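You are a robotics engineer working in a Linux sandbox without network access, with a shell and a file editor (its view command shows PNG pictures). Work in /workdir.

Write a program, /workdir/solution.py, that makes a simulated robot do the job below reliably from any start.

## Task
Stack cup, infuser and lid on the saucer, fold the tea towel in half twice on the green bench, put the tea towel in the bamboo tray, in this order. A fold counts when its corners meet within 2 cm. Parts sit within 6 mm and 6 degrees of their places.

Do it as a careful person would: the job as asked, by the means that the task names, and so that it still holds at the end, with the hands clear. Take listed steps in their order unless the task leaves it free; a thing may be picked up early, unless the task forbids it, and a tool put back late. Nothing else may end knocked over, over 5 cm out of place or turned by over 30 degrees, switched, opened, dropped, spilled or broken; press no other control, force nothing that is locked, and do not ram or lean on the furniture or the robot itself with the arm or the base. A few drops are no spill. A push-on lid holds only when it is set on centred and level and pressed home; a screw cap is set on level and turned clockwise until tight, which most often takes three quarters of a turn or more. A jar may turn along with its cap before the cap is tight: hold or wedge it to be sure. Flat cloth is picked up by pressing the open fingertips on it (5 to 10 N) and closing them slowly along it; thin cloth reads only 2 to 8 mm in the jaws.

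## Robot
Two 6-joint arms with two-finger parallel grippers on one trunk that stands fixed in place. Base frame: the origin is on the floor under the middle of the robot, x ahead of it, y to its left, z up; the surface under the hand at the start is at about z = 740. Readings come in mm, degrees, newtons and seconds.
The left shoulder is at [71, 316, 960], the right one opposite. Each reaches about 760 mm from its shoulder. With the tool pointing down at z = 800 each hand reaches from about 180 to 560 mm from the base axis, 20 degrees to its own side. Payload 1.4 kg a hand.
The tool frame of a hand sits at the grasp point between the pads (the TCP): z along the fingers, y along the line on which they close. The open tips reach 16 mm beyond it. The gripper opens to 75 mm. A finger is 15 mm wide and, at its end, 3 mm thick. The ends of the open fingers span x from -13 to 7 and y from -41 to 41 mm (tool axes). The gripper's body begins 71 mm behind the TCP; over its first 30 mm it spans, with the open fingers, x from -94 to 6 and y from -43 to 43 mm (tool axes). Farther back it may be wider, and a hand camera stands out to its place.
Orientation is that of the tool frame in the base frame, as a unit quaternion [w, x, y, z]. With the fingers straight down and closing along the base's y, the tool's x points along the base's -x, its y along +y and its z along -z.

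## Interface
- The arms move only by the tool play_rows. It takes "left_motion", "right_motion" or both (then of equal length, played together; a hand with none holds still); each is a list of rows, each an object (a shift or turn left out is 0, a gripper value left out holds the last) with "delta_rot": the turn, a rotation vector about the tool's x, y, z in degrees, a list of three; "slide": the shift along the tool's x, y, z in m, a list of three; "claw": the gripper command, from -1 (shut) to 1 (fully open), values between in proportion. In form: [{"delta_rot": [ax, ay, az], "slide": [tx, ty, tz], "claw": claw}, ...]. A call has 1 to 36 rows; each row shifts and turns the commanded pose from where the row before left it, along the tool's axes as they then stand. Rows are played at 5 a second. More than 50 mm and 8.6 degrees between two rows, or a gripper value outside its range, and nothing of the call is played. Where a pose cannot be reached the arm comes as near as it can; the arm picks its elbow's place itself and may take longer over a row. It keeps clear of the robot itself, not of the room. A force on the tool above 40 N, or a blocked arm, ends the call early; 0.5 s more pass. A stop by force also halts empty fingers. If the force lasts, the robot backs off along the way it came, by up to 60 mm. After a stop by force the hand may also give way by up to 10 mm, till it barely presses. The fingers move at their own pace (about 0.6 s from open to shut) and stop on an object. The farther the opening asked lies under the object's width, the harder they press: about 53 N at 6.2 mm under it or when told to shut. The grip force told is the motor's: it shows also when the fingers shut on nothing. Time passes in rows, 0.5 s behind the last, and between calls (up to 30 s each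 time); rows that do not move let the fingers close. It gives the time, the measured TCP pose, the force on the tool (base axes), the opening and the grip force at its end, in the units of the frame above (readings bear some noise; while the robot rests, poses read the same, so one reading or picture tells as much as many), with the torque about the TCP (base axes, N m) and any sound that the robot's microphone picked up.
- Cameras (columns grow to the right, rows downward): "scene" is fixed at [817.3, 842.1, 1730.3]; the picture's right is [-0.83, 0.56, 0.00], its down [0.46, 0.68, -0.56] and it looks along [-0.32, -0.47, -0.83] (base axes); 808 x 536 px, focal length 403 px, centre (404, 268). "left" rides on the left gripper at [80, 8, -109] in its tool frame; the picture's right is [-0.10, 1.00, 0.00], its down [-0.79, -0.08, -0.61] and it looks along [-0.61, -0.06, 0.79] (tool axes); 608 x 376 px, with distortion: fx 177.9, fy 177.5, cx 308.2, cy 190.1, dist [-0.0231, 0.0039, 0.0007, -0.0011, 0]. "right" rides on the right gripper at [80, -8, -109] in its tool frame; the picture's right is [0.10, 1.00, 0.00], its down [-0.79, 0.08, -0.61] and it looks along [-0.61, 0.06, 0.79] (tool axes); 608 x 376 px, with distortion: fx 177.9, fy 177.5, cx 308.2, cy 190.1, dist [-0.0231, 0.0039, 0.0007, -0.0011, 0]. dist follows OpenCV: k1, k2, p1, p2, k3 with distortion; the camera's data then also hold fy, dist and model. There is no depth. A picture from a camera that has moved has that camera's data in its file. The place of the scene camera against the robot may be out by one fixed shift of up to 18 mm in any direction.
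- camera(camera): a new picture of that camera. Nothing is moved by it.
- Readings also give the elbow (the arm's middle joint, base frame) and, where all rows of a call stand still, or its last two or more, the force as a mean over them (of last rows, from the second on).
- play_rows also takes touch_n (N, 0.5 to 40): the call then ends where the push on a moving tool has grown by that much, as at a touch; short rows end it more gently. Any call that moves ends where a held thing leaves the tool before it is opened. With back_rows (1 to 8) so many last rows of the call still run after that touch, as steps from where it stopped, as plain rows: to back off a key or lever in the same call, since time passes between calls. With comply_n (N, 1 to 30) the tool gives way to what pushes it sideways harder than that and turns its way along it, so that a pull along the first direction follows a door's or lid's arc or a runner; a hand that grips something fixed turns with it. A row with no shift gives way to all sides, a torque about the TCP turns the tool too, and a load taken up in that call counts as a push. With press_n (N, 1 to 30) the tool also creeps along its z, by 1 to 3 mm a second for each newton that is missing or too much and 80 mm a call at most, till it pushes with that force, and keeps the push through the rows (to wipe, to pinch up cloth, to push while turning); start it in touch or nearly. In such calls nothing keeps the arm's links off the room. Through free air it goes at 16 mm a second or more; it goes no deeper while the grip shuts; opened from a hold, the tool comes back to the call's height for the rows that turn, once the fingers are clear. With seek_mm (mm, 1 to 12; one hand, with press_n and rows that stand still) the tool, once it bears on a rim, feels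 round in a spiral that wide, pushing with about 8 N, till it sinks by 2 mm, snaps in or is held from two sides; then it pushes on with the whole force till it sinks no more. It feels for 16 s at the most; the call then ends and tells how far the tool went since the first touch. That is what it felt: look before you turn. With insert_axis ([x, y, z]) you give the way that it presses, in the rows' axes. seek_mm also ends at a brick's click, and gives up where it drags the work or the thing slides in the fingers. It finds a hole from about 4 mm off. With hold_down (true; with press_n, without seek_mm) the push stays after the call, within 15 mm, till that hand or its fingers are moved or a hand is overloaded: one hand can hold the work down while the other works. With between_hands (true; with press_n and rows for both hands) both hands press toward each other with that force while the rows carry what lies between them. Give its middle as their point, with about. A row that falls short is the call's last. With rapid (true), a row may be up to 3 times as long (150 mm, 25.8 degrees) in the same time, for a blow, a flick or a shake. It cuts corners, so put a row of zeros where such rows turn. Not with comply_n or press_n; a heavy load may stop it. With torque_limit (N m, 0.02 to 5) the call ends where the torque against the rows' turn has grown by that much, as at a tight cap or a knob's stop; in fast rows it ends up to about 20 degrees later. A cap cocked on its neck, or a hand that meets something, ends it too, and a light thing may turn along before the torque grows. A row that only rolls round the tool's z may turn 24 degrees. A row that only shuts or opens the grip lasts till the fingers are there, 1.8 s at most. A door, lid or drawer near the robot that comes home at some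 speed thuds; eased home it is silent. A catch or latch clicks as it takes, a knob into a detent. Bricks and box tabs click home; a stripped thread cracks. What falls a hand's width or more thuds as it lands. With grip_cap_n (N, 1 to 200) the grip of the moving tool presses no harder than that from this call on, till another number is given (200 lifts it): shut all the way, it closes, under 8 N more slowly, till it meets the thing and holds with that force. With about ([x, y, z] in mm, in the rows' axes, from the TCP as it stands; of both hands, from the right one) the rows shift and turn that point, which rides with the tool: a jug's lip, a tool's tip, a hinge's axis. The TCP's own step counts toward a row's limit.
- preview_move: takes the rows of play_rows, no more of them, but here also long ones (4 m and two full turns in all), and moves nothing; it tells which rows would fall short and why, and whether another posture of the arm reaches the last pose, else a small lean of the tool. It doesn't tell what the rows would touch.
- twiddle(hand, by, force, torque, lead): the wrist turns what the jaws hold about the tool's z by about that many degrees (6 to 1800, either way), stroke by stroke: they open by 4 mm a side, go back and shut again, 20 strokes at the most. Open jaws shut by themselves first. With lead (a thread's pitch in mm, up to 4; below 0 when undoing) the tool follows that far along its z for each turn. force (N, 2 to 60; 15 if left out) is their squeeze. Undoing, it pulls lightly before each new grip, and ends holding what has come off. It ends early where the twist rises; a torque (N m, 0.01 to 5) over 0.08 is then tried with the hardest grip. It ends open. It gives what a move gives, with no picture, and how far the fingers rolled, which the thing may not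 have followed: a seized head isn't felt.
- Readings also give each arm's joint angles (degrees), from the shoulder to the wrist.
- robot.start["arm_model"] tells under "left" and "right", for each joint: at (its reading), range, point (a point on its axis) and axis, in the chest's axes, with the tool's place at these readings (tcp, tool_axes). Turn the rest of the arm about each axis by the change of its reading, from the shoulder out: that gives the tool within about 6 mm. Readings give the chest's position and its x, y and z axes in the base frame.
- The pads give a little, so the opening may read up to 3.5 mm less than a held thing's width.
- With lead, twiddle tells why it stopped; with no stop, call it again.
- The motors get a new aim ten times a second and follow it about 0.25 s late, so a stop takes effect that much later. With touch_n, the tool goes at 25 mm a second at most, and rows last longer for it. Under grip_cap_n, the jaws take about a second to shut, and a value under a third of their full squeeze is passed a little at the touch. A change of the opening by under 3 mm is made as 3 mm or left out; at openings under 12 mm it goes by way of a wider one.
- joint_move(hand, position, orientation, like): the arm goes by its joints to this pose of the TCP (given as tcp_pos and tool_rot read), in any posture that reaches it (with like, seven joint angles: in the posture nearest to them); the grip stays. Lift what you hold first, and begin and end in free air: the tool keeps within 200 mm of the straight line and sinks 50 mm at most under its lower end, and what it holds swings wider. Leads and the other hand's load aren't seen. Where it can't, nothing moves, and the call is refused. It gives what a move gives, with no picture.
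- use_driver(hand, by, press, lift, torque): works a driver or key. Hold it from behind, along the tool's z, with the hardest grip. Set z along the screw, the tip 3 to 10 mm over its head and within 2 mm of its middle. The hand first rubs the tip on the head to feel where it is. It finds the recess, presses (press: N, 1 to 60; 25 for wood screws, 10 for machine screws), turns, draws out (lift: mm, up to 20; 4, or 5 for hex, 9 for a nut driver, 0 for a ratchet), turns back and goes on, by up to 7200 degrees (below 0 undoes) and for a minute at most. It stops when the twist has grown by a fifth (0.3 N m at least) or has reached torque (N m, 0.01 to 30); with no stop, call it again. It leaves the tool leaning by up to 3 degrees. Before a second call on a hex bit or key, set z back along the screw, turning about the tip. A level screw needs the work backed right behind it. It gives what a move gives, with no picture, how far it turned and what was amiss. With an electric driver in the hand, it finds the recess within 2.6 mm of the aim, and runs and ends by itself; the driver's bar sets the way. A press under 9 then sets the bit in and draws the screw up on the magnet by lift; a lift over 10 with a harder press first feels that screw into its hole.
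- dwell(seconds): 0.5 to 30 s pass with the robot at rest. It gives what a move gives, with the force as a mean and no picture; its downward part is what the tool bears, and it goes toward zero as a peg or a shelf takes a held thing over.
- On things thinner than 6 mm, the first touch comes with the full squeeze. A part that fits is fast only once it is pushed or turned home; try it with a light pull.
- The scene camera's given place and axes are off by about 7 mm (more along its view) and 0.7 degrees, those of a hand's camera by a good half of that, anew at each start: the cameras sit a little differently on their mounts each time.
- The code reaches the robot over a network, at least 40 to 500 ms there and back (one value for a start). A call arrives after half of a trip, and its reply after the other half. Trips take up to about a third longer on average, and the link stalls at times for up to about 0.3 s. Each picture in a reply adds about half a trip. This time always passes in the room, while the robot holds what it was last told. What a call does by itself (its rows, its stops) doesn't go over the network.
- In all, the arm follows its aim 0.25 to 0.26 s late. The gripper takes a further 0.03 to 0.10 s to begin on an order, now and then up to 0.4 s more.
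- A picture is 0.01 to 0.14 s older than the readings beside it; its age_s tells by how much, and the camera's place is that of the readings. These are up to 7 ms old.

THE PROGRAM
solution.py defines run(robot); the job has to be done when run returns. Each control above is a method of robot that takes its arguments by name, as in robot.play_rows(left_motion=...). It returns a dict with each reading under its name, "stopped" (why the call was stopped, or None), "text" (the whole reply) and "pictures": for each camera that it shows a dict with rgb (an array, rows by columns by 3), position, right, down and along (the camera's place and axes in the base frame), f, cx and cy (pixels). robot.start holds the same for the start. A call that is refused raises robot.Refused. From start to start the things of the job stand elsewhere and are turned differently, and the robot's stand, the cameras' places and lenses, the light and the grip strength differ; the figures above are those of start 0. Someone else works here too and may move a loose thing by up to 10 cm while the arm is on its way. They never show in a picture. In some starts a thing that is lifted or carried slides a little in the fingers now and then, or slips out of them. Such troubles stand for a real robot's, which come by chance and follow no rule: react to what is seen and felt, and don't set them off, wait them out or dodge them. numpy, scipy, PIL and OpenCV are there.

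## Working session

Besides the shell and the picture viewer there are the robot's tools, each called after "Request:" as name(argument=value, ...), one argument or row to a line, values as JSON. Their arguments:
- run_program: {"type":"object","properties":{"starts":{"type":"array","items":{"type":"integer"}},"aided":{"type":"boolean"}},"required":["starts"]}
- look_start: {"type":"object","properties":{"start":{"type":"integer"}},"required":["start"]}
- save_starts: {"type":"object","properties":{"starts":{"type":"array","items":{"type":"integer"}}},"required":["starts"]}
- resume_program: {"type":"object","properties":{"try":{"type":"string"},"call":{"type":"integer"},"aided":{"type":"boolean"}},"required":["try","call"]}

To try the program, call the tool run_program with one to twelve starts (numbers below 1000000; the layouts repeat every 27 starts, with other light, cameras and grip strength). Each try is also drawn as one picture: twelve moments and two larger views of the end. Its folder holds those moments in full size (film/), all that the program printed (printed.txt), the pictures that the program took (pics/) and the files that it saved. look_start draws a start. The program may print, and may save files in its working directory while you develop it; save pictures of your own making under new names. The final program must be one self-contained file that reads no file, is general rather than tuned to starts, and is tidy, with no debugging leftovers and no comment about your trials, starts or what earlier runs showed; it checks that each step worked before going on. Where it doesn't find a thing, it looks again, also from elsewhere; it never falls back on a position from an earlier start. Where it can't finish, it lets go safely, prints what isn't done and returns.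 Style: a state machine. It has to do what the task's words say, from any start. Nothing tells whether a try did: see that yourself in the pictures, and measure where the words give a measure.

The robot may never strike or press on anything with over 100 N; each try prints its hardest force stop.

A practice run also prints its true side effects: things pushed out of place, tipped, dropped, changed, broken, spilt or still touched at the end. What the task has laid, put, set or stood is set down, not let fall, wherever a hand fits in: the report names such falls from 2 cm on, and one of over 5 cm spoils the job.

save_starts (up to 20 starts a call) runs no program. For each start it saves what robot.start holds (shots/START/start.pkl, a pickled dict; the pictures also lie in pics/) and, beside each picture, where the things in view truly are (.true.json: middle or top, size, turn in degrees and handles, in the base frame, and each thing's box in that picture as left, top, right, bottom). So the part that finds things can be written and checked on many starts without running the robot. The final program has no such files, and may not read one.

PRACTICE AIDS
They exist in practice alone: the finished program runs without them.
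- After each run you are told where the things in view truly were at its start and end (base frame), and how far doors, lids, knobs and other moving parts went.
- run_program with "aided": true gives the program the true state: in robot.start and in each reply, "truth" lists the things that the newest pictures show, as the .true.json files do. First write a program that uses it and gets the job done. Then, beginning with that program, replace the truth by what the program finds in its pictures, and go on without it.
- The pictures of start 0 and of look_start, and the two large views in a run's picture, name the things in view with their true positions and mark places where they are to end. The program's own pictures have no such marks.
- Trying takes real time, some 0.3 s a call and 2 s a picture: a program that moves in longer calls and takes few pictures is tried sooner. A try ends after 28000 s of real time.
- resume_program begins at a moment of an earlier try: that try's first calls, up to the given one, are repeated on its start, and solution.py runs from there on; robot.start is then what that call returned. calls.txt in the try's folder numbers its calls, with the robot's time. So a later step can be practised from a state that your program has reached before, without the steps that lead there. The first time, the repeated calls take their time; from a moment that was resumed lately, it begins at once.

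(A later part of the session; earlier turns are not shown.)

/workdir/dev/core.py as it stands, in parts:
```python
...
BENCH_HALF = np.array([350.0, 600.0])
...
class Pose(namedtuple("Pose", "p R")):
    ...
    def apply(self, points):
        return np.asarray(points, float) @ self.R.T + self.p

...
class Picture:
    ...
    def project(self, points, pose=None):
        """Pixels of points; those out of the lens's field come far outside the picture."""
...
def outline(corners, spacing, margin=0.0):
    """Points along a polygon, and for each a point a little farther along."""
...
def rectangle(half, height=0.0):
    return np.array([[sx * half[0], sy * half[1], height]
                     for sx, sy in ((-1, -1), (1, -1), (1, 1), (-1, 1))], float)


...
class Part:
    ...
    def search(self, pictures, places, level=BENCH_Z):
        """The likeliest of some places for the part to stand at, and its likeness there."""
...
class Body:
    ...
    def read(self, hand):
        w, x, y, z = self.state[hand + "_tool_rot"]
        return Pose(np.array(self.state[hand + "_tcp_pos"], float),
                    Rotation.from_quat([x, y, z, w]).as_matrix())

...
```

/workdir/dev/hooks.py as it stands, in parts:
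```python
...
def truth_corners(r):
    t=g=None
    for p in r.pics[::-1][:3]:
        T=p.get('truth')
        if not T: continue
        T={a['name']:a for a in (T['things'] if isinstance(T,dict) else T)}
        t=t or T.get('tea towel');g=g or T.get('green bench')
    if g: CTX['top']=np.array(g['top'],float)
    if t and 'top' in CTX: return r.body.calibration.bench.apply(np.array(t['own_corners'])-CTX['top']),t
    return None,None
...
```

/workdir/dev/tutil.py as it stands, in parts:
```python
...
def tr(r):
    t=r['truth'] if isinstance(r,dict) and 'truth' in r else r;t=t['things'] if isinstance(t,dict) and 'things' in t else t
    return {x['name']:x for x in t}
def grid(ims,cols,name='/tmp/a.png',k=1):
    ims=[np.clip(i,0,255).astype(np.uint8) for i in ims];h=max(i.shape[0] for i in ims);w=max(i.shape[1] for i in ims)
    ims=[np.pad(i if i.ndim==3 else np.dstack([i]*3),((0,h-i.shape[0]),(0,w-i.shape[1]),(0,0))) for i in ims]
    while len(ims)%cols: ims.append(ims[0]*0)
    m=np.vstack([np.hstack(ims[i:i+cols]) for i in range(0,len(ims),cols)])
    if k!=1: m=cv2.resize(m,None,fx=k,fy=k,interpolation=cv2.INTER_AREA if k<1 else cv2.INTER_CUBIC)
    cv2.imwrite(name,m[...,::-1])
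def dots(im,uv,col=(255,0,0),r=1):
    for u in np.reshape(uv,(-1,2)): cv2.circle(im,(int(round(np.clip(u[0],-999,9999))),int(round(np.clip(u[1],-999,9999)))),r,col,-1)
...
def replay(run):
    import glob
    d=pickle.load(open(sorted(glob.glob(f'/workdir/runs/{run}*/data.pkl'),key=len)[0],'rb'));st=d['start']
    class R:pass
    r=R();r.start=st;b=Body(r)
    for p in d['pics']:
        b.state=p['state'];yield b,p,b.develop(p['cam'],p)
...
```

Request:
run_program(
  starts=[175,180,158,172,188,181,140,152,145,163,136,143],
  aided=true,
)

```text
start 175: the program ran to its end; ended at 77 s after 96 calls; force stops 0; side effects: none; picture: runs/145_start175/film.png
truly, at the start (base frame, mm): saucer middle [356.0, 435.0, 748.0], turned 92.0 degrees; infuser cup middle [320.0, 268.0, 776.0], turned -38.0 degrees; steel infuser middle [668.0, 305.0, 769.0], turned 46.0 degrees; cup lid middle [548.0, 328.0, 755.0], turned 97.0 degrees; tea towel middle [490.0, -48.0, 741.0], its own corners [[363.0, -291.0, 741.0], [672.0, -257.0, 741.0], [619.0, 198.0, 741.0], [307.0, 160.0, 743.0]], 99% lying open; green bench top [595.0, -50.0, 740.0], turned -90.0 degrees; linen tray top [445.0, -420.0, 745.0], turned -90.0 degrees
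truly, at the end (base frame, mm): saucer middle [356.0, 435.0, 748.0], turned 92.0 degrees; infuser cup middle [320.0, 268.0, 776.0], turned -38.0 degrees; steel infuser middle [668.0, 305.0, 769.0], turned 46.0 degrees; cup lid middle [548.0, 328.0, 755.0], turned 97.0 degrees; tea towel middle [438.0, -60.0, 742.0], its own corners [[261.0, -126.0, 743.0], [566.0, -202.0, 743.0], [564.0, -210.0, 741.0], [257.0, -131.0, 741.0]], 52% lying open; green bench top [595.0, -50.0, 740.0], turned -90.0 degrees; linen tray top [445.0, -420.0, 745.0], turned -90.0 degrees; bamboo tray middle [445.0, -420.0, 755.0], turned -90.0 degrees
VARIANT A
CAP

start 180: the program ran to its end; ended at 67 s after 87 calls; force stops 0; side effects: none; picture: runs/145_start180/film.png
truly, at the start (base frame, mm): saucer middle [483.0, 215.0, 748.0], turned 9.0 degrees; infuser cup middle [241.0, 248.0, 776.0], turned -17.0 degrees; steel infuser middle [700.0, 361.0, 769.0], turned -157.0 degrees; cup lid middle [716.0, 233.0, 755.0], turned 120.0 degrees; tea towel middle [397.0, -108.0, 741.0], its own corners [[253.0, -341.0, 741.0], [563.0, -330.0, 741.0], [544.0, 127.0, 741.0], [230.0, 113.0, 743.0]], 99% lying open; green bench top [545.0, -100.0, 740.0], turned -90.0 degrees; linen tray top [395.0, -470.0, 745.0], turned -90.0 degrees; bamboo tray middle [395.0, -470.0, 755.0], turned -90.0 degrees
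truly, at the end (base frame, mm): saucer middle [483.0, 215.0, 748.0], turned 9.0 degrees; infuser cup middle [241.0, 248.0, 776.0], turned -17.0 degrees; steel infuser middle [700.0, 361.0, 769.0], turned -157.0 degrees; cup lid middle [716.0, 233.0, 755.0], turned 120.0 degrees; tea towel middle [422.0, -85.0, 742.0], its own corners [[244.0, -151.0, 743.0], [549.0, -227.0, 743.0], [549.0, -233.0, 741.0], [242.0, -157.0, 741.0]], 52% lying open; green bench top [545.0, -100.0, 740.0], turned -90.0 degrees; linen tray top [395.0, -470.0, 745.0], turned -90.0 degrees; bamboo tray middle [395.0, -470.0, 755.0], turned -90.0 degrees
VARIANT A
CAP

start 158: the program ran to its end; ended at 72 s after 94 calls; force stops 0; side effects: none; picture: runs/145_start158/film.png
truly, at the start (base frame, mm): saucer middle [557.0, 174.0, 748.0], turned -101.0 degrees; infuser cup middle [374.0, 231.0, 776.0], turned -69.0 degrees; steel infuser middle [737.0, 51.0, 769.0], turned -79.0 degrees; cup lid middle [531.0, 325.0, 755.0], turned 115.0 degrees; tea towel middle [510.0, -145.0, 741.0], its own corners [[355.0, -372.0, 741.0], [666.0, -374.0, 741.0], [667.0, 84.0, 741.0], [353.0, 83.0, 743.0]], 100% lying open; green bench top [645.0, -150.0, 740.0], turned -90.0 degrees; linen tray top [495.0, -520.0, 745.0], turned -90.0 degrees
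truly, at the end (base frame, mm): saucer middle [557.0, 174.0, 748.0], turned -101.0 degrees; infuser cup middle [374.0, 231.0, 776.0], turned -69.0 degrees; steel infuser middle [737.0, 51.0, 769.0], turned -79.0 degrees; cup lid middle [531.0, 325.0, 755.0], turned 115.0 degrees; tea towel middle [491.0, -127.0, 742.0], its own corners [[305.0, -171.0, 742.0], [601.0, -281.0, 743.0], [601.0, -289.0, 741.0], [305.0, -178.0, 741.0]], 52% lying open; green bench top [645.0, -150.0, 740.0], turned -90.0 degrees; linen tray top [495.0, -520.0, 745.0], turned -90.0 degrees; bamboo tray middle [495.0, -520.0, 755.0], turned -90.0 degrees
VARIANT A
CAP

start 172: the program ran to its end; ended at 57 s after 73 calls; force stops 0; side effects: none; picture: runs/145_start172/film.png
truly, at the start (base frame, mm): saucer middle [479.0, 338.0, 748.0], turned -84.0 degrees; infuser cup middle [338.0, 399.0, 776.0], turned -90.0 degrees; steel infuser middle [713.0, 211.0, 769.0], turned -85.0 degrees; cup lid middle [514.0, 471.0, 755.0], turned -59.0 degrees; tea towel middle [443.0, 15.0, 741.0], its own corners [[304.0, -222.0, 741.0], [614.0, -203.0, 741.0], [584.0, 254.0, 741.0], [271.0, 232.0, 743.0]], 99% lying open; green bench top [595.0, 0.0, 740.0], turned -90.0 degrees; linen tray top [445.0, -370.0, 745.0], turned -90.0 degrees
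truly, at the end (base frame, mm): saucer middle [479.0, 338.0, 748.0], turned -84.0 degrees; infuser cup middle [338.0, 399.0, 776.0], turned -90.0 degrees; steel infuser middle [713.0, 211.0, 769.0], turned -85.0 degrees; cup lid middle [514.0, 471.0, 755.0], turned -59.0 degrees; tea towel middle [444.0, -60.0, 742.0], its own corners [[260.0, -105.0, 743.0], [555.0, -214.0, 743.0], [552.0, -221.0, 741.0], [256.0, -109.0, 741.0]], 52% lying open; green bench top [595.0, 0.0, 740.0], turned -90.0 degrees; linen tray top [445.0, -370.0, 745.0], turned -90.0 degrees; bamboo tray middle [445.0, -370.0, 755.0], turned -90.0 degrees
VARIANT A
CAP

start 188: the program ran to its end; ended at 74 s after 106 calls; force stops 0; side effects: none; picture: runs/145_start188/film.png
truly, at the start (base frame, mm): saucer middle [366.0, 341.0, 748.0], turned 89.0 degrees; infuser cup middle [212.0, 256.0, 776.0], turned -48.0 degrees; steel infuser middle [593.0, 196.0, 769.0], turned -65.0 degrees; cup lid middle [615.0, 346.0, 755.0], turned 19.0 degrees; tea towel middle [336.0, -110.0, 741.0], its own corners [[178.0, -334.0, 741.0], [488.0, -341.0, 741.0], [497.0, 116.0, 741.0], [183.0, 120.0, 743.0]], 99% lying open; green bench top [495.0, -100.0, 740.0], turned -90.0 degrees; linen tray top [345.0, -470.0, 745.0], turned -90.0 degrees; bamboo tray middle [345.0, -470.0, 755.0], turned -90.0 degrees
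truly, at the end (base frame, mm): saucer middle [366.0, 341.0, 748.0], turned 89.0 degrees; infuser cup middle [212.0, 256.0, 776.0], turned -48.0 degrees; steel infuser middle [593.0, 196.0, 769.0], turned -65.0 degrees; cup lid middle [615.0, 346.0, 755.0], turned 19.0 degrees; tea towel middle [437.0, -52.0, 742.0], its own corners [[260.0, -118.0, 743.0], [565.0, -193.0, 743.0], [563.0, -200.0, 741.0], [256.0, -123.0, 741.0]], 51% lying open; green bench top [495.0, -100.0, 740.0], turned -90.0 degrees; linen tray top [345.0, -470.0, 745.0], turned -90.0 degrees; bamboo tray middle [345.0, -470.0, 755.0], turned -90.0 degrees
VARIANT B
CAP

start 181: the program ran to its end; ended at 90 s after 108 calls; force stops 0; side effects: none; picture: runs/145_start181/film.png
truly, at the start (base frame, mm): saucer middle [400.0, 442.0, 748.0], turned -153.0 degrees; infuser cup middle [330.0, 254.0, 776.0], turned 37.0 degrees; steel infuser middle [613.0, 257.0, 769.0], turned 174.0 degrees; cup lid middle [542.0, 420.0, 755.0], turned -47.0 degrees; tea towel middle [376.0, -59.0, 741.0], its own corners [[215.0, -281.0, 741.0], [526.0, -292.0, 741.0], [539.0, 165.0, 741.0], [225.0, 173.0, 743.0]], 98% lying open; green bench top [545.0, -50.0, 740.0], turned -90.0 degrees; linen tray top [395.0, -420.0, 745.0], turned -90.0 degrees; bamboo tray middle [395.0, -420.0, 755.0], turned -90.0 degrees
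truly, at the end (base frame, mm): saucer middle [400.0, 442.0, 748.0], turned -153.0 degrees; infuser cup middle [330.0, 254.0, 776.0], turned 37.0 degrees; steel infuser middle [613.0, 257.0, 769.0], turned 174.0 degrees; cup lid middle [542.0, 420.0, 755.0], turned -47.0 degrees; tea towel middle [426.0, -56.0, 742.0], its own corners [[246.0, -118.0, 743.0], [550.0, -199.0, 743.0], [549.0, -208.0, 741.0], [244.0, -119.0, 741.0]], 51% lying open; green bench top [545.0, -50.0, 740.0], turned -90.0 degrees; linen tray top [395.0, -420.0, 745.0], turned -90.0 degrees; bamboo tray middle [395.0, -420.0, 755.0], turned -90.0 degrees
VARIANT B
CAP

start 140: the program ran to its end; ended at 70 s after 104 calls; force stops 0; side effects: none; picture: runs/145_start140/film.png
truly, at the start (base frame, mm): saucer middle [473.0, 415.0, 748.0], turned -103.0 degrees; infuser cup middle [319.0, 376.0, 776.0], turned 65.0 degrees; steel infuser middle [652.0, 495.0, 769.0], turned -136.0 degrees; cup lid middle [688.0, 261.0, 755.0], turned -98.0 degrees; tea towel middle [427.0, 63.0, 741.0], its own corners [[295.0, -177.0, 741.0], [604.0, -150.0, 741.0], [561.0, 306.0, 741.0], [249.0, 275.0, 743.0]], 99% lying open; green bench top [595.0, 50.0, 740.0], turned -90.0 degrees; linen tray top [445.0, -320.0, 745.0], turned -90.0 degrees; bamboo tray middle [445.0, -320.0, 755.0], turned -90.0 degrees
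truly, at the end (base frame, mm): saucer middle [473.0, 415.0, 748.0], turned -103.0 degrees; infuser cup middle [319.0, 376.0, 776.0], turned 65.0 degrees; steel infuser middle [652.0, 495.0, 769.0], turned -136.0 degrees; cup lid middle [688.0, 261.0, 755.0], turned -98.0 degrees; tea towel middle [439.0, -16.0, 742.0], its own corners [[261.0, -81.0, 743.0], [566.0, -156.0, 743.0], [566.0, -165.0, 741.0], [258.0, -88.0, 741.0]], 52% lying open; green bench top [595.0, 50.0, 740.0], turned -90.0 degrees; linen tray top [445.0, -320.0, 745.0], turned -90.0 degrees; bamboo tray middle [445.0, -320.0, 755.0], turned -90.0 degrees
VARIANT B
CAP

start 152: the program ran to its end; ended at 75 s after 99 calls; force stops 0; side effects: none; picture: runs/145_start152/film.png
truly, at the start (base frame, mm): saucer middle [460.0, 343.0, 748.0], turned -80.0 degrees; infuser cup middle [242.0, 377.0, 776.0], turned 62.0 degrees; steel infuser middle [599.0, 383.0, 769.0], turned 141.0 degrees; cup lid middle [731.0, 358.0, 755.0], turned 56.0 degrees; tea towel middle [378.0, -3.0, 741.0], its own corners [[230.0, -234.0, 741.0], [540.0, -228.0, 741.0], [529.0, 230.0, 741.0], [215.0, 221.0, 743.0]], 99% lying open; green bench top [545.0, 0.0, 740.0], turned -90.0 degrees; linen tray top [395.0, -370.0, 745.0], turned -90.0 degrees; bamboo tray middle [395.0, -370.0, 755.0], turned -90.0 degrees
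truly, at the end (base frame, mm): saucer middle [460.0, 343.0, 748.0], turned -80.0 degrees; infuser cup middle [242.0, 377.0, 776.0], turned 62.0 degrees; steel infuser middle [599.0, 383.0, 769.0], turned 141.0 degrees; cup lid middle [731.0, 358.0, 755.0], turned 56.0 degrees; tea towel middle [425.0, -56.0, 742.0], its own corners [[248.0, -123.0, 743.0], [553.0, -197.0, 743.0], [553.0, -204.0, 741.0], [245.0, -128.0, 741.0]], 52% lying open; green bench top [545.0, 0.0, 740.0], turned -90.0 degrees; linen tray top [395.0, -370.0, 745.0], turned -90.0 degrees; bamboo tray middle [395.0, -370.0, 755.0], turned -90.0 degrees
VARIANT B
CAP

start 145: the program ran to its end; ended at 72 s after 98 calls; force stops 0; side effects: none; picture: runs/145_start145/film.png
truly, at the start (base frame, mm): saucer middle [479.0, 338.0, 748.0], turned -84.0 degrees; infuser cup middle [338.0, 399.0, 776.0], turned -90.0 degrees; steel infuser middle [713.0, 211.0, 769.0], turned -85.0 degrees; cup lid middle [514.0, 471.0, 755.0], turned -59.0 degrees; tea towel middle [443.0, 15.0, 741.0], its own corners [[304.0, -222.0, 741.0], [614.0, -203.0, 741.0], [584.0, 254.0, 741.0], [271.0, 232.0, 743.0]], 99% lying open; green bench top [595.0, 0.0, 740.0], turned -90.0 degrees; linen tray top [445.0, -370.0, 745.0], turned -90.0 degrees; bamboo tray middle [445.0, -370.0, 755.0], turned -90.0 degrees
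truly, at the end (base frame, mm): saucer middle [479.0, 338.0, 748.0], turned -84.0 degrees; infuser cup middle [338.0, 399.0, 776.0], turned -90.0 degrees; steel infuser middle [713.0, 211.0, 769.0], turned -85.0 degrees; cup lid middle [514.0, 471.0, 755.0], turned -59.0 degrees; tea towel middle [439.0, -58.0, 742.0], its own corners [[261.0, -124.0, 743.0], [566.0, -199.0, 743.0], [567.0, -205.0, 741.0], [259.0, -131.0, 741.0]], 52% lying open; green bench top [595.0, 0.0, 740.0], turned -90.0 degrees; linen tray top [445.0, -370.0, 745.0], turned -90.0 degrees; bamboo tray middle [445.0, -370.0, 755.0], turned -90.0 degrees
VARIANT C
CAP

start 163: the program ran to its end; ended at 63 s after 76 calls; force stops 0; side effects: none; picture: runs/145_start163/film.png
truly, at the start (base frame, mm): saucer middle [372.0, 409.0, 748.0], turned 120.0 degrees; infuser cup middle [217.0, 299.0, 776.0], turned 70.0 degrees; steel infuser middle [336.0, 251.0, 769.0], turned 128.0 degrees; cup lid middle [661.0, 382.0, 755.0], turned 94.0 degrees; tea towel middle [337.0, -52.0, 741.0], its own corners [[176.0, -274.0, 741.0], [487.0, -285.0, 741.0], [500.0, 172.0, 741.0], [186.0, 180.0, 743.0]], 99% lying open; green bench top [495.0, -50.0, 740.0], turned -90.0 degrees; linen tray top [345.0, -420.0, 745.0], turned -90.0 degrees
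truly, at the end (base frame, mm): saucer middle [372.0, 409.0, 748.0], turned 120.0 degrees; infuser cup middle [217.0, 299.0, 776.0], turned 70.0 degrees; steel infuser middle [336.0, 251.0, 769.0], turned 128.0 degrees; cup lid middle [661.0, 382.0, 755.0], turned 94.0 degrees; tea towel middle [427.0, -61.0, 745.0], its own corners [[258.0, -113.0, 741.0], [556.0, -203.0, 741.0], [529.0, -203.0, 741.0], [261.0, -62.0, 741.0]], 48% lying open; green bench top [495.0, -50.0, 740.0], turned -90.0 degrees; linen tray top [345.0, -420.0, 745.0], turned -90.0 degrees; bamboo tray middle [345.0, -420.0, 755.0], turned -90.0 degrees
VARIANT C
CAP

start 136: the program ran to its end; ended at 78 s after 97 calls; force stops 0; side effects: none; picture: runs/145_start136/film.png
truly, at the start (base frame, mm): saucer middle [372.0, 409.0, 748.0], turned 120.0 degrees; infuser cup middle [217.0, 299.0, 776.0], turned 70.0 degrees; steel infuser middle [336.0, 251.0, 769.0], turned 128.0 degrees; cup lid middle [661.0, 382.0, 755.0], turned 94.0 degrees; tea towel middle [337.0, -52.0, 741.0], its own corners [[176.0, -274.0, 741.0], [487.0, -285.0, 741.0], [500.0, 172.0, 741.0], [186.0, 180.0, 743.0]], 99% lying open; green bench top [495.0, -50.0, 740.0], turned -90.0 degrees; linen tray top [345.0, -420.0, 745.0], turned -90.0 degrees
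truly, at the end (base frame, mm): saucer middle [372.0, 409.0, 748.0], turned 120.0 degrees; infuser cup middle [217.0, 299.0, 776.0], turned 70.0 degrees; steel infuser middle [336.0, 251.0, 769.0], turned 128.0 degrees; cup lid middle [661.0, 382.0, 755.0], turned 94.0 degrees; tea towel middle [431.0, -52.0, 742.0], its own corners [[247.0, -98.0, 743.0], [542.0, -207.0, 742.0], [538.0, -214.0, 741.0], [243.0, -99.0, 741.0]], 52% lying open; green bench top [495.0, -50.0, 740.0], turned -90.0 degrees; linen tray top [345.0, -420.0, 745.0], turned -90.0 degrees; bamboo tray middle [345.0, -420.0, 755.0], turned -90.0 degrees
VARIANT C
CAP

start 143: the program ran to its end; ended at 85 s after 100 calls; force stops 0; side effects: none; picture: runs/145_start143/film.png
truly, at the start (base frame, mm): saucer middle [486.0, 256.0, 748.0], turned -90.0 degrees; infuser cup middle [264.0, 371.0, 776.0], turned -104.0 degrees; steel infuser middle [743.0, 234.0, 769.0], turned 163.0 degrees; cup lid middle [476.0, 386.0, 755.0], turned -95.0 degrees; tea towel middle [397.0, -30.0, 741.0], its own corners [[229.0, -247.0, 741.0], [539.0, -268.0, 741.0], [567.0, 189.0, 741.0], [254.0, 207.0, 743.0]], 99% lying open; green bench top [545.0, -50.0, 740.0], turned -90.0 degrees; linen tray top [395.0, -420.0, 745.0], turned -90.0 degrees
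truly, at the end (base frame, mm): saucer middle [486.0, 256.0, 748.0], turned -90.0 degrees; infuser cup middle [264.0, 371.0, 776.0], turned -104.0 degrees; steel infuser middle [743.0, 234.0, 769.0], turned 163.0 degrees; cup lid middle [476.0, 386.0, 755.0], turned -95.0 degrees; tea towel middle [414.0, -47.0, 742.0], its own corners [[227.0, -75.0, 743.0], [510.0, -210.0, 743.0], [509.0, -218.0, 741.0], [224.0, -79.0, 741.0]], 52% lying open; green bench top [545.0, -50.0, 740.0], turned -90.0 degrees; linen tray top [395.0, -420.0, 745.0], turned -90.0 degrees; bamboo tray middle [395.0, -420.0, 755.0], turned -90.0 degrees
VARIANT C
CAP
```

```bash
cd /workdir; cat > /tmp/st.py <<'E'
import re,glob,sys,numpy as np
V=eval(open('/workdir/dev/variants.txt').read())
for d in sorted(glob.glob(f'/workdir/runs/{sys.argv[1]}_*'),key=lambda d:V.get(int(d.split('start')[1]),{}).get('name','')):
    N=open(d+'/notes.txt').read().split('\n');s=int(d.split('start')[1])
    S=[l.split() for l in N if '!station' in l]
    w=[l.split()[3:] for l in N if ' way ' in l];way=90+float(w[-1][0]);u=np.array([np.cos(np.radians(way)),np.sin(np.radians(way)),0])
    T=[np.array([eval(x[3]),eval(x[4])]) for x in S];C=[np.array(eval(x[5])) for x in S];o=T[-1]@u+30
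    P=[l.split()[3:6] for l in N if 'PINCHED' in l][0];L=[l.split()[3:5] for l in N if ' ledge ' in l]
    print(V.get(s,{}).get('name'),s,'off',P[1],'hang top %.0f %.0f bot %.0f %.0f'%tuple(np.r_[T[0][:,2]-C[0][[0,1],2],T[0][:,2]-C[0][[3,2],2]]),
      '| rev z %.0f %.0f'%tuple(C[3][[0,1],2]-740),'| bot',' '.join('%d/%d'%tuple(o-C[k][[3,2]]@u) for k in (2,3,4,-1)),'| top',' '.join('%d/%d'%tuple(o-C[k][[0,1]]@u) for k in (3,4,5,-1)),'|',len(L),[re.search('HALF[^y]*',l).group()[5:] for l in N if 'FOUND 1' in l and 'HALF' in l][:1])
E
python3 /tmp/st.py 145; head -24 runs/145_start163/notes.txt | cut -c1-200 | tail -14
```

```text
A 158 off [-1.2,-3.4] hang top 195 206 bot 234 239 | rev z 17 5 | bot 226/222 228/221 229/225 229/226 | top 229/231 232/220 232/217 224/218 | 2 ['[-2,7,1] [-3,7,2] ']
A 175 off [1.8,-0.4] hang top 196 203 bot 232 236 | rev z 15 8 | bot 218/213 221/213 220/214 218/215 | top 230/235 223/218 225/218 220/219 | 6 ['[3,6,2] [0,8,2] ']
A 180 off [3.1,-1.9] hang top 197 202 bot 234 235 | rev z 16 7 | bot 222/216 224/214 223/216 221/218 | top 217/218 225/220 223/220 223/221 | 4 ['[0,6,2] [-1,6,2] ']
A 172 off [4.5,-1.8] hang top 197 202 bot 233 235 | rev z 17 9 | bot 214/214 217/213 218/216 218/216 | top 226/228 222/219 222/219 220/219 | 5 ['[2,5,2] [0,8,2] ']
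B 188 off [8.8,-9.1] hang top 196 203 bot 233 236 | rev z 25 14 | bot 204/193 206/194 209/198 206/203 | top 238/238 216/219 217/212 215/216 | 9 ['[3,6,2] [0,7,2] ']
B 181 off [4.8,-1.9] hang top 198 202 bot 234 235 | rev z 23 16 | bot 197/212 198/211 199/214 201/213 | top 228/244 218/216 217/216 216/216 | 9 ['[2,2,2] [-1,9,2] ']
B 152 off [5.4,-0.6] hang top 197 203 bot 233 236 | rev z 21 15 | bot 212/204 212/203 214/205 212/207 | top 215/208 217/209 217/211 215/212 | 7 ['[2,6,2] [-2,7,2] ']
B 140 off [4.9,0.3] hang top 197 204 bot 232 236 | rev z 24 17 | bot 208/202 210/202 211/206 210/210 | top 231/240 215/208 218/211 215/216 | 8 ['[1,8,2] [-2,9,2] ']
C 145 off [3.8,0.3] hang top 199 203 bot 234 235 | rev z 28 22 | bot 218/200 219/200 219/205 216/209 | top 235/243 216/207 221/209 216/212 | 7 ['[0,7,2] [-2,6,2] ']
C 136 off [7.3,-14.4] hang top 197 204 bot 231 237 | rev z 29 21 | bot 206/215 205/214 205/217 207/216 | top 224/237 208/219 210/218 209/218 | 6 ['[3,2,2] [1,8,1] ']
C 163 off [1.7,-26.9] hang top 212 202 bot 211 238 | rev z 15 21 | bot 131/209 200/208 186/213 137/209 | top 215/252 191/223 187/216 185/199 | 1 ['[16,-48,0] [25,10,0] ']
C 143 off [4.1,-3.1] hang top 197 201 bot 233 234 | rev z 29 22 | bot 210/203 211/204 212/207 211/209 | top 232/230 213/207 217/205 213/208 | 7 ['[1,5,2] [-3,8,2] ']
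[28 20] towel [465,-42] yaw -2.1 d[319,325] w[455,457] || err [[-9,-2],[-7,-1],[3,-3],[-6,-1]] top 743.0
[28 20] !FOUND 0 [465,-42] yaw -2.1 d[319,325] w[455,457] || [[305,-262,741],[621,-274,741],[634,185,741],[319,191,743]] top 743.0
[29 20] state first_fold
[34 23] towel [465,-43] yaw -1.7 d[310,310] w[455,451] || err [[-2,-3],[-9,4],[-6,-3],[-1,-1]] top 743.0
[40 30] pressed [0.5,0.9,-0.7] [5.9,2.3,5.0]
[44 37] PINCHED [2.2,2.6] [1.7,-26.9] 26.51 [471,-51] yaw -0.7 d[308,311] w[425,428] || err [[-1,-12],[-9,-11],[-4,-2],[1,-1]] top 759.0
[44 37] way -15 0 0 0
[45 37] easing 75.00 [454.9,40.0,0.0] {'left': 0, 'right': 0} [-4.3,0.2,7.4,0.2,0.2,0.2,0.2,0.2,0.2,0.2,0.2] [-5.4,-9.9,0.2,0.2,0.2,0.2,0.2,0.2,0.2,0.2,-3.2]
[46 42] hang [2.2,2.6]
[47 45] !station [275.3,-160.5,995.4] [515.5,-213.1,989.5] [[256.9,-130.5,783.0],[550.8,-221.7,787.0],[527.7,-205.9,752.0],[246.7,-102.6,784.0]]
[49 46] !station [281.5,-129.0,967.0] [521.1,-180.3,968.3] [[271.5,-86.4,751.0],[566.5,-186.5,767.0],[533.6,-198.9,741.0],[254.3,-63.5,755.0]]
[51 47] !station [288.1,-112.4,956.7] [528.2,-161.9,956.4] [[272.5,-83.4,741.0],[571.4,-172.5,755.0],[534.6,-193.8,741.0],[264.2,-52.4,742.0]]
[53 48] !station [276.8,-147.0,966.4] [518.9,-197.9,962.8] [[252.0,-136.6,755.0],[539.0,-239.8,761.0],[532.5,-191.9,741.0],[238.8,-117.7,755.0]]
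[55 49] !station [281.9,-126.8,933.9] [522.3,-179.8,938.4] [[262.8,-114.5,741.0],[552.7,-212.7,741.0],[531.6,-196.9,741.0],[245.7,-104.6,741.0]]
```

```bash
cd /workdir; sed -n '/^class Calibration/,$p' src/b_pictures.py
```

```text
class Calibration:
    """A Kalman filter over the errors of both arms, of the cameras, and the bench's place.

    For each arm: joint offsets (6), joint give per N m (4), base shift (3), base tilt (2),
    camera shift (3) and camera turn (3). Then the scene camera's twist and the bench."""

    PART = {"left": np.arange(21), "right": np.arange(21, 42), "scene": np.arange(42, 48)}
    BENCH = np.arange(48, 51)
    ARM_MEAN = np.r_[np.zeros(6), 0.05, 0.02, 0.35, 0.55, np.zeros(4), -0.6, np.zeros(6)]
    ARM_SPREAD = np.r_[0.7, 0.8, 0.8, 3, 2, 2, 0.03, 0.08, 0.15, 0.3, 12, 8, 5, 0.15, 0.2,
                       3, 3, 3, 0.3, 0.3, 0.3]
    ARM_DRIFT = np.r_[[0.02] * 6, np.zeros(4), [0.15] * 3, np.zeros(8)]
    POSE_NOISE = np.r_[[0.6] * 3, [0.07] * 3, [0.5, 0.5, 0.01]]

    def __init__(self, bench):
        self.x = np.r_[self.ARM_MEAN, self.ARM_MEAN, np.zeros(6), bench, 0.0]
        spread = np.r_[self.ARM_SPREAD, self.ARM_SPREAD, [11] * 3, [0.5] * 3, 30, 30, 1.0]
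        self.P = np.diag(spread ** 2)
        for shared, sigma in (([13, 34], 0.3), ([14, 35], 0.6)):
            self.P[np.ix_(shared, shared)] += sigma ** 2

    @property
    def bench(self):
        return level_pose(*self.x[self.BENCH])

    def error(self, hand, q, part=None, torques=None):
        """The rigid motion that takes the tool from where it is read to where it is."""
        part = self.x[self.PART[hand]] if part is None else part
        torques = gravity_torques(hand, q) if torques is None else torques
        bent = q + part[:6] + np.r_[0, part[6:10] * torques, 0]
        tilt = turn([part[13], part[14], 0])
        base = Pose(SHOULDER[hand] - tilt @ SHOULDER[hand] + part[10:13], tilt)
        return base @ forward(hand, bent)[0] @ forward(hand, q)[0].inverse()

    def true_pose(self, hand, read):
        return self.error(hand, inverse(hand, read)[0]) @ read

    def read_pose(self, hand, true):
        read = true
        for _ in range(3):
            read = self.error(hand, inverse(hand, read)[0]).inverse() @ true
        return read

    def mount(self, hand, part=None):
        part = self.x[self.PART[hand]] if part is None else part
        return CAMERA_MOUNT[hand].nudged(part[15:21])

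    def knows_mount(self, hand):
        index = self.PART[hand][15:18]
        return self.P[index, index].sum() < 0.5

    def camera(self, name, read):
        """The camera's true pose as a function of its share of the state."""
        if name == "scene":
            return read.nudged
        q = inverse(name, read)[0]
        torques = gravity_torques(name, q)
        return lambda part: self.error(name, q, part, torques) @ read @ self.mount(name, part)

    def absorb(self, index, H, spread, local, information):
        """Take in the optimum of a fit over local quantities H x with the given prior spread."""
        gain = self.P[:, index] @ H.T @ np.linalg.inv(spread)
        after = np.linalg.inv(np.linalg.inv(spread) + information)
        self.x = self.x + gain @ local
        self.P = self.P - gain @ (spread - after) @ gain.T

    def fit_bench(self, name, read, picture):
        """Refine the state so that the bench's edges lie where the picture shows them."""
        share, camera = self.PART[name], self.camera(name, read)
        if name != "scene":
            self.P[share, share] += self.ARM_DRIFT ** 2
        pose, bench = camera(self.x[share]), self.x[self.BENCH]
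        index = np.r_[share, self.BENCH]
        H = np.zeros((9, len(index)))
        H[:6, :-3] = jacobian(lambda part: pose.twist_to(camera(part)), self.x[share])[1]
        H[6:, -3:] = np.eye(3)
        spread = H @ self.P[np.ix_(index, index)] @ H.T + np.diag(self.POSE_NOISE ** 2)
        rim, onward = outline(rectangle(BENCH_HALF), 12.0, 10.0)
        local = np.zeros(9)
        if np.sqrt(np.trace(spread[3:6, 3:6])) > 0.5:
            rays = picture.bench_border()

            def beyond(y):
                view = pose.nudged(y)
                corners = view.inverse().apply(
                    level_pose(*(bench + y[6:])).apply(rectangle(BENCH_HALF)))
                planes = unit(np.cross(corners, np.roll(corners, -1, axis=0)))
                return (rays @ planes.T).max(1) * picture.focal[0]

            for scale in (20, 10, 5, 2, 1):
                local = robust_fit(beyond, local, 0, np.linalg.inv(spread), scale)[0]
        for reach, scale in ((8, 1.2), (3, 0.6)):
            frame = level_pose(*(bench + local[6:]))
            rows, pixels, normal = picture.edges(frame.apply(rim), frame.apply(onward), reach,
                                                 picture.green, pose.nudged(local), reach > 4)
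            if len(rows) < 20:
                picture.pose = pose
                return

            def residuals(y):
                points = level_pose(*(bench + y[6:])).apply(rim[rows])
                return ((picture.project(points, pose.nudged(y)) - pixels) * normal).sum(1)

            local, information = robust_fit(residuals, local, 0, np.linalg.inv(spread), scale, 6)
        if np.mean(abs(residuals(local)) < 1.2) > 0.6:
            self.absorb(index, H, spread, local, information)
        picture.pose = camera(self.x[share])

    def fit_fingers(self, hand, picture, opening):
        """Refine the camera's mount so that the empty fingers lie where the picture shows them."""
        points, onward = [], []
        for a, b in (*zip(FINGER_OUTER, FINGER_OUTER[1:]), FINGER_INNER):
            steps = a + np.linspace(0.15, 0.85, 8)[:, None] * (b - a) + [0, opening / 2, 0]
            for side in (1, -1):
                points.append(steps * [1, side, 1])
                onward.append((steps + side * unit(b - a)) * [1, side, 1])
        points, onward = np.vstack(points), np.vstack(onward)
        index = self.PART[hand][15:21]
        spread = self.P[np.ix_(index, index)] + np.diag([0.4] * 3 + [0.02] * 3) ** 2
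        prior, mount = np.linalg.inv(spread), self.mount(hand)
        finger = (picture.foreign * (1 - picture.blue) * (1 - picture.teal)
                  * ramp(picture.dark, -0.45, -0.2))
        shifts = lattice([10, 10, 10], 1.0)
        score = picture.edginess(picture.project(points - shifts[:, None], mount),
                                 picture.across(points, onward, mount)[1], finger).mean(1)
        score *= np.exp(-0.008 * (shifts @ prior[:3, :3] * shifts).sum(1))
        local = np.r_[shifts[np.argmax(score)], 0, 0, 0]
        for scale in (1.0, 0.5):
            rows, pixels, normal = picture.edges(points, onward, 2, finger, mount.nudged(local))
            if len(rows) < 0.6 * len(points):
                return

            def residuals(y):
                return ((picture.project(points[rows], mount.nudged(y)) - pixels) * normal).sum(1)

            local, information = robust_fit(residuals, local, 0, prior, scale)
        self.absorb(index, np.eye(6), spread, local, information / 3)


def find_bench(picture):
    """The middle of the bench, roughly, from a picture that shows most of it."""
    plan = Plan((500, 0), (900, 1300), 8.0)
    pixels = plan.pixels(picture, 0)
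    green = sample(picture.green, pixels)
    return plan.best(plan.box_sum(green - 0.25 * sample(picture.clear, pixels), BENCH_HALF))[0]
```

```bash
cd /workdir; cat > /tmp/cal.py <<'E'
# cal RUN calls : bench outline + true towel overlay
import sys,glob;sys.path.insert(0,'/workdir/dev')
from tutil import *
ims=[];calls=list(map(int,sys.argv[2].split(',')));top=None
for b,p,P in replay(sys.argv[1]):
    T=tr(p['truth']) if p['truth'] else {}
    if 'green bench' in T: top=np.array(T['green bench']['top'],float)
    if p['call']>max(calls): break
    if p['call'] not in calls: continue
    im=np.clip(P.rgb*1.2,0,255).astype(np.uint8).copy();im[P.clear<0.5]//=2
    B=b.calibration.bench;dots(im,P.project(outline(B.apply(rectangle(BENCH_HALF)),15.)[0]),(255,0,0),1)
    if 'tea towel' in T and top is not None: dots(im,P.project(B.apply(np.array(T['tea towel']['own_corners'])-top)),(255,255,0),2)
    if p['cam']!='scene': im=im[::-1,::-1]
    else: im=im[80:456,100:708]
    im=np.ascontiguousarray(im);cv2.putText(im,f"{p['cam'][0]}{p['call']}",(5,14),0,.45,(255,255,0),1);ims.append(im)
    print(p['call'],p['cam'],b.calibration.x[b.calibration.PART[p['cam']]].round(1))
grid(ims,3)
E
python3 /tmp/cal.py 145_start163 7,8,9,26,27,28,32,33,34
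```

```text
7 left [  0.4   0.4  -1.    3.   -0.5   0.1   0.1  -0.    0.4   0.5   0.2 -13.4   9.6   0.9  -0.9   1.6   2.5  -3.6  -0.2  -0.1  -0.1]
8 right [ 1.7  1.1 -0.2  0.8  2.  -3.9  0.1  0.   0.4  0.6 -5.4 12.3  2.4  0.5 -0.9  6.8 -0.3  0.3  0.2 -0.1  0.1]
9 scene [  2.2  -0.1 -26.6   0.2  -0.8  -0.4]
26 left [ 1.8  1.4 -1.5  2.6 -1.1  1.8  0.1 -0.   0.5  0.5 -2.2 -4.2 12.7  1.1 -0.7  2.2  2.6 -3.6 -0.1 -0.3 -0.1]
27 right [ 1.6  1.1 -0.6  1.3  1.9 -4.3  0.1 -0.   0.3  0.6 -1.3  8.8 -0.1  0.6 -1.1  6.5 -0.1  0.3  0.3 -0.   0.1]
28 scene [  0.6  -8.7 -27.9   0.2  -0.8  -0.1]
32 left [ 1.4  1.1 -1.4  2.5 -1.9  1.4  0.1 -0.   0.5  0.6 -2.1 -2.2  9.7  1.4 -0.7  2.1  1.9 -4.1 -0.4 -0.2 -0.2]
33 right [ 1.5  1.  -0.6  1.7  1.9 -4.3  0.  -0.1  0.3  0.6 -1.2  6.9 -2.3  0.6 -1.1  6.3 -0.   0.6  0.3  0.   0.1]
34 scene [  1.   -9.4 -28.    0.2  -0.8  -0.2]
```

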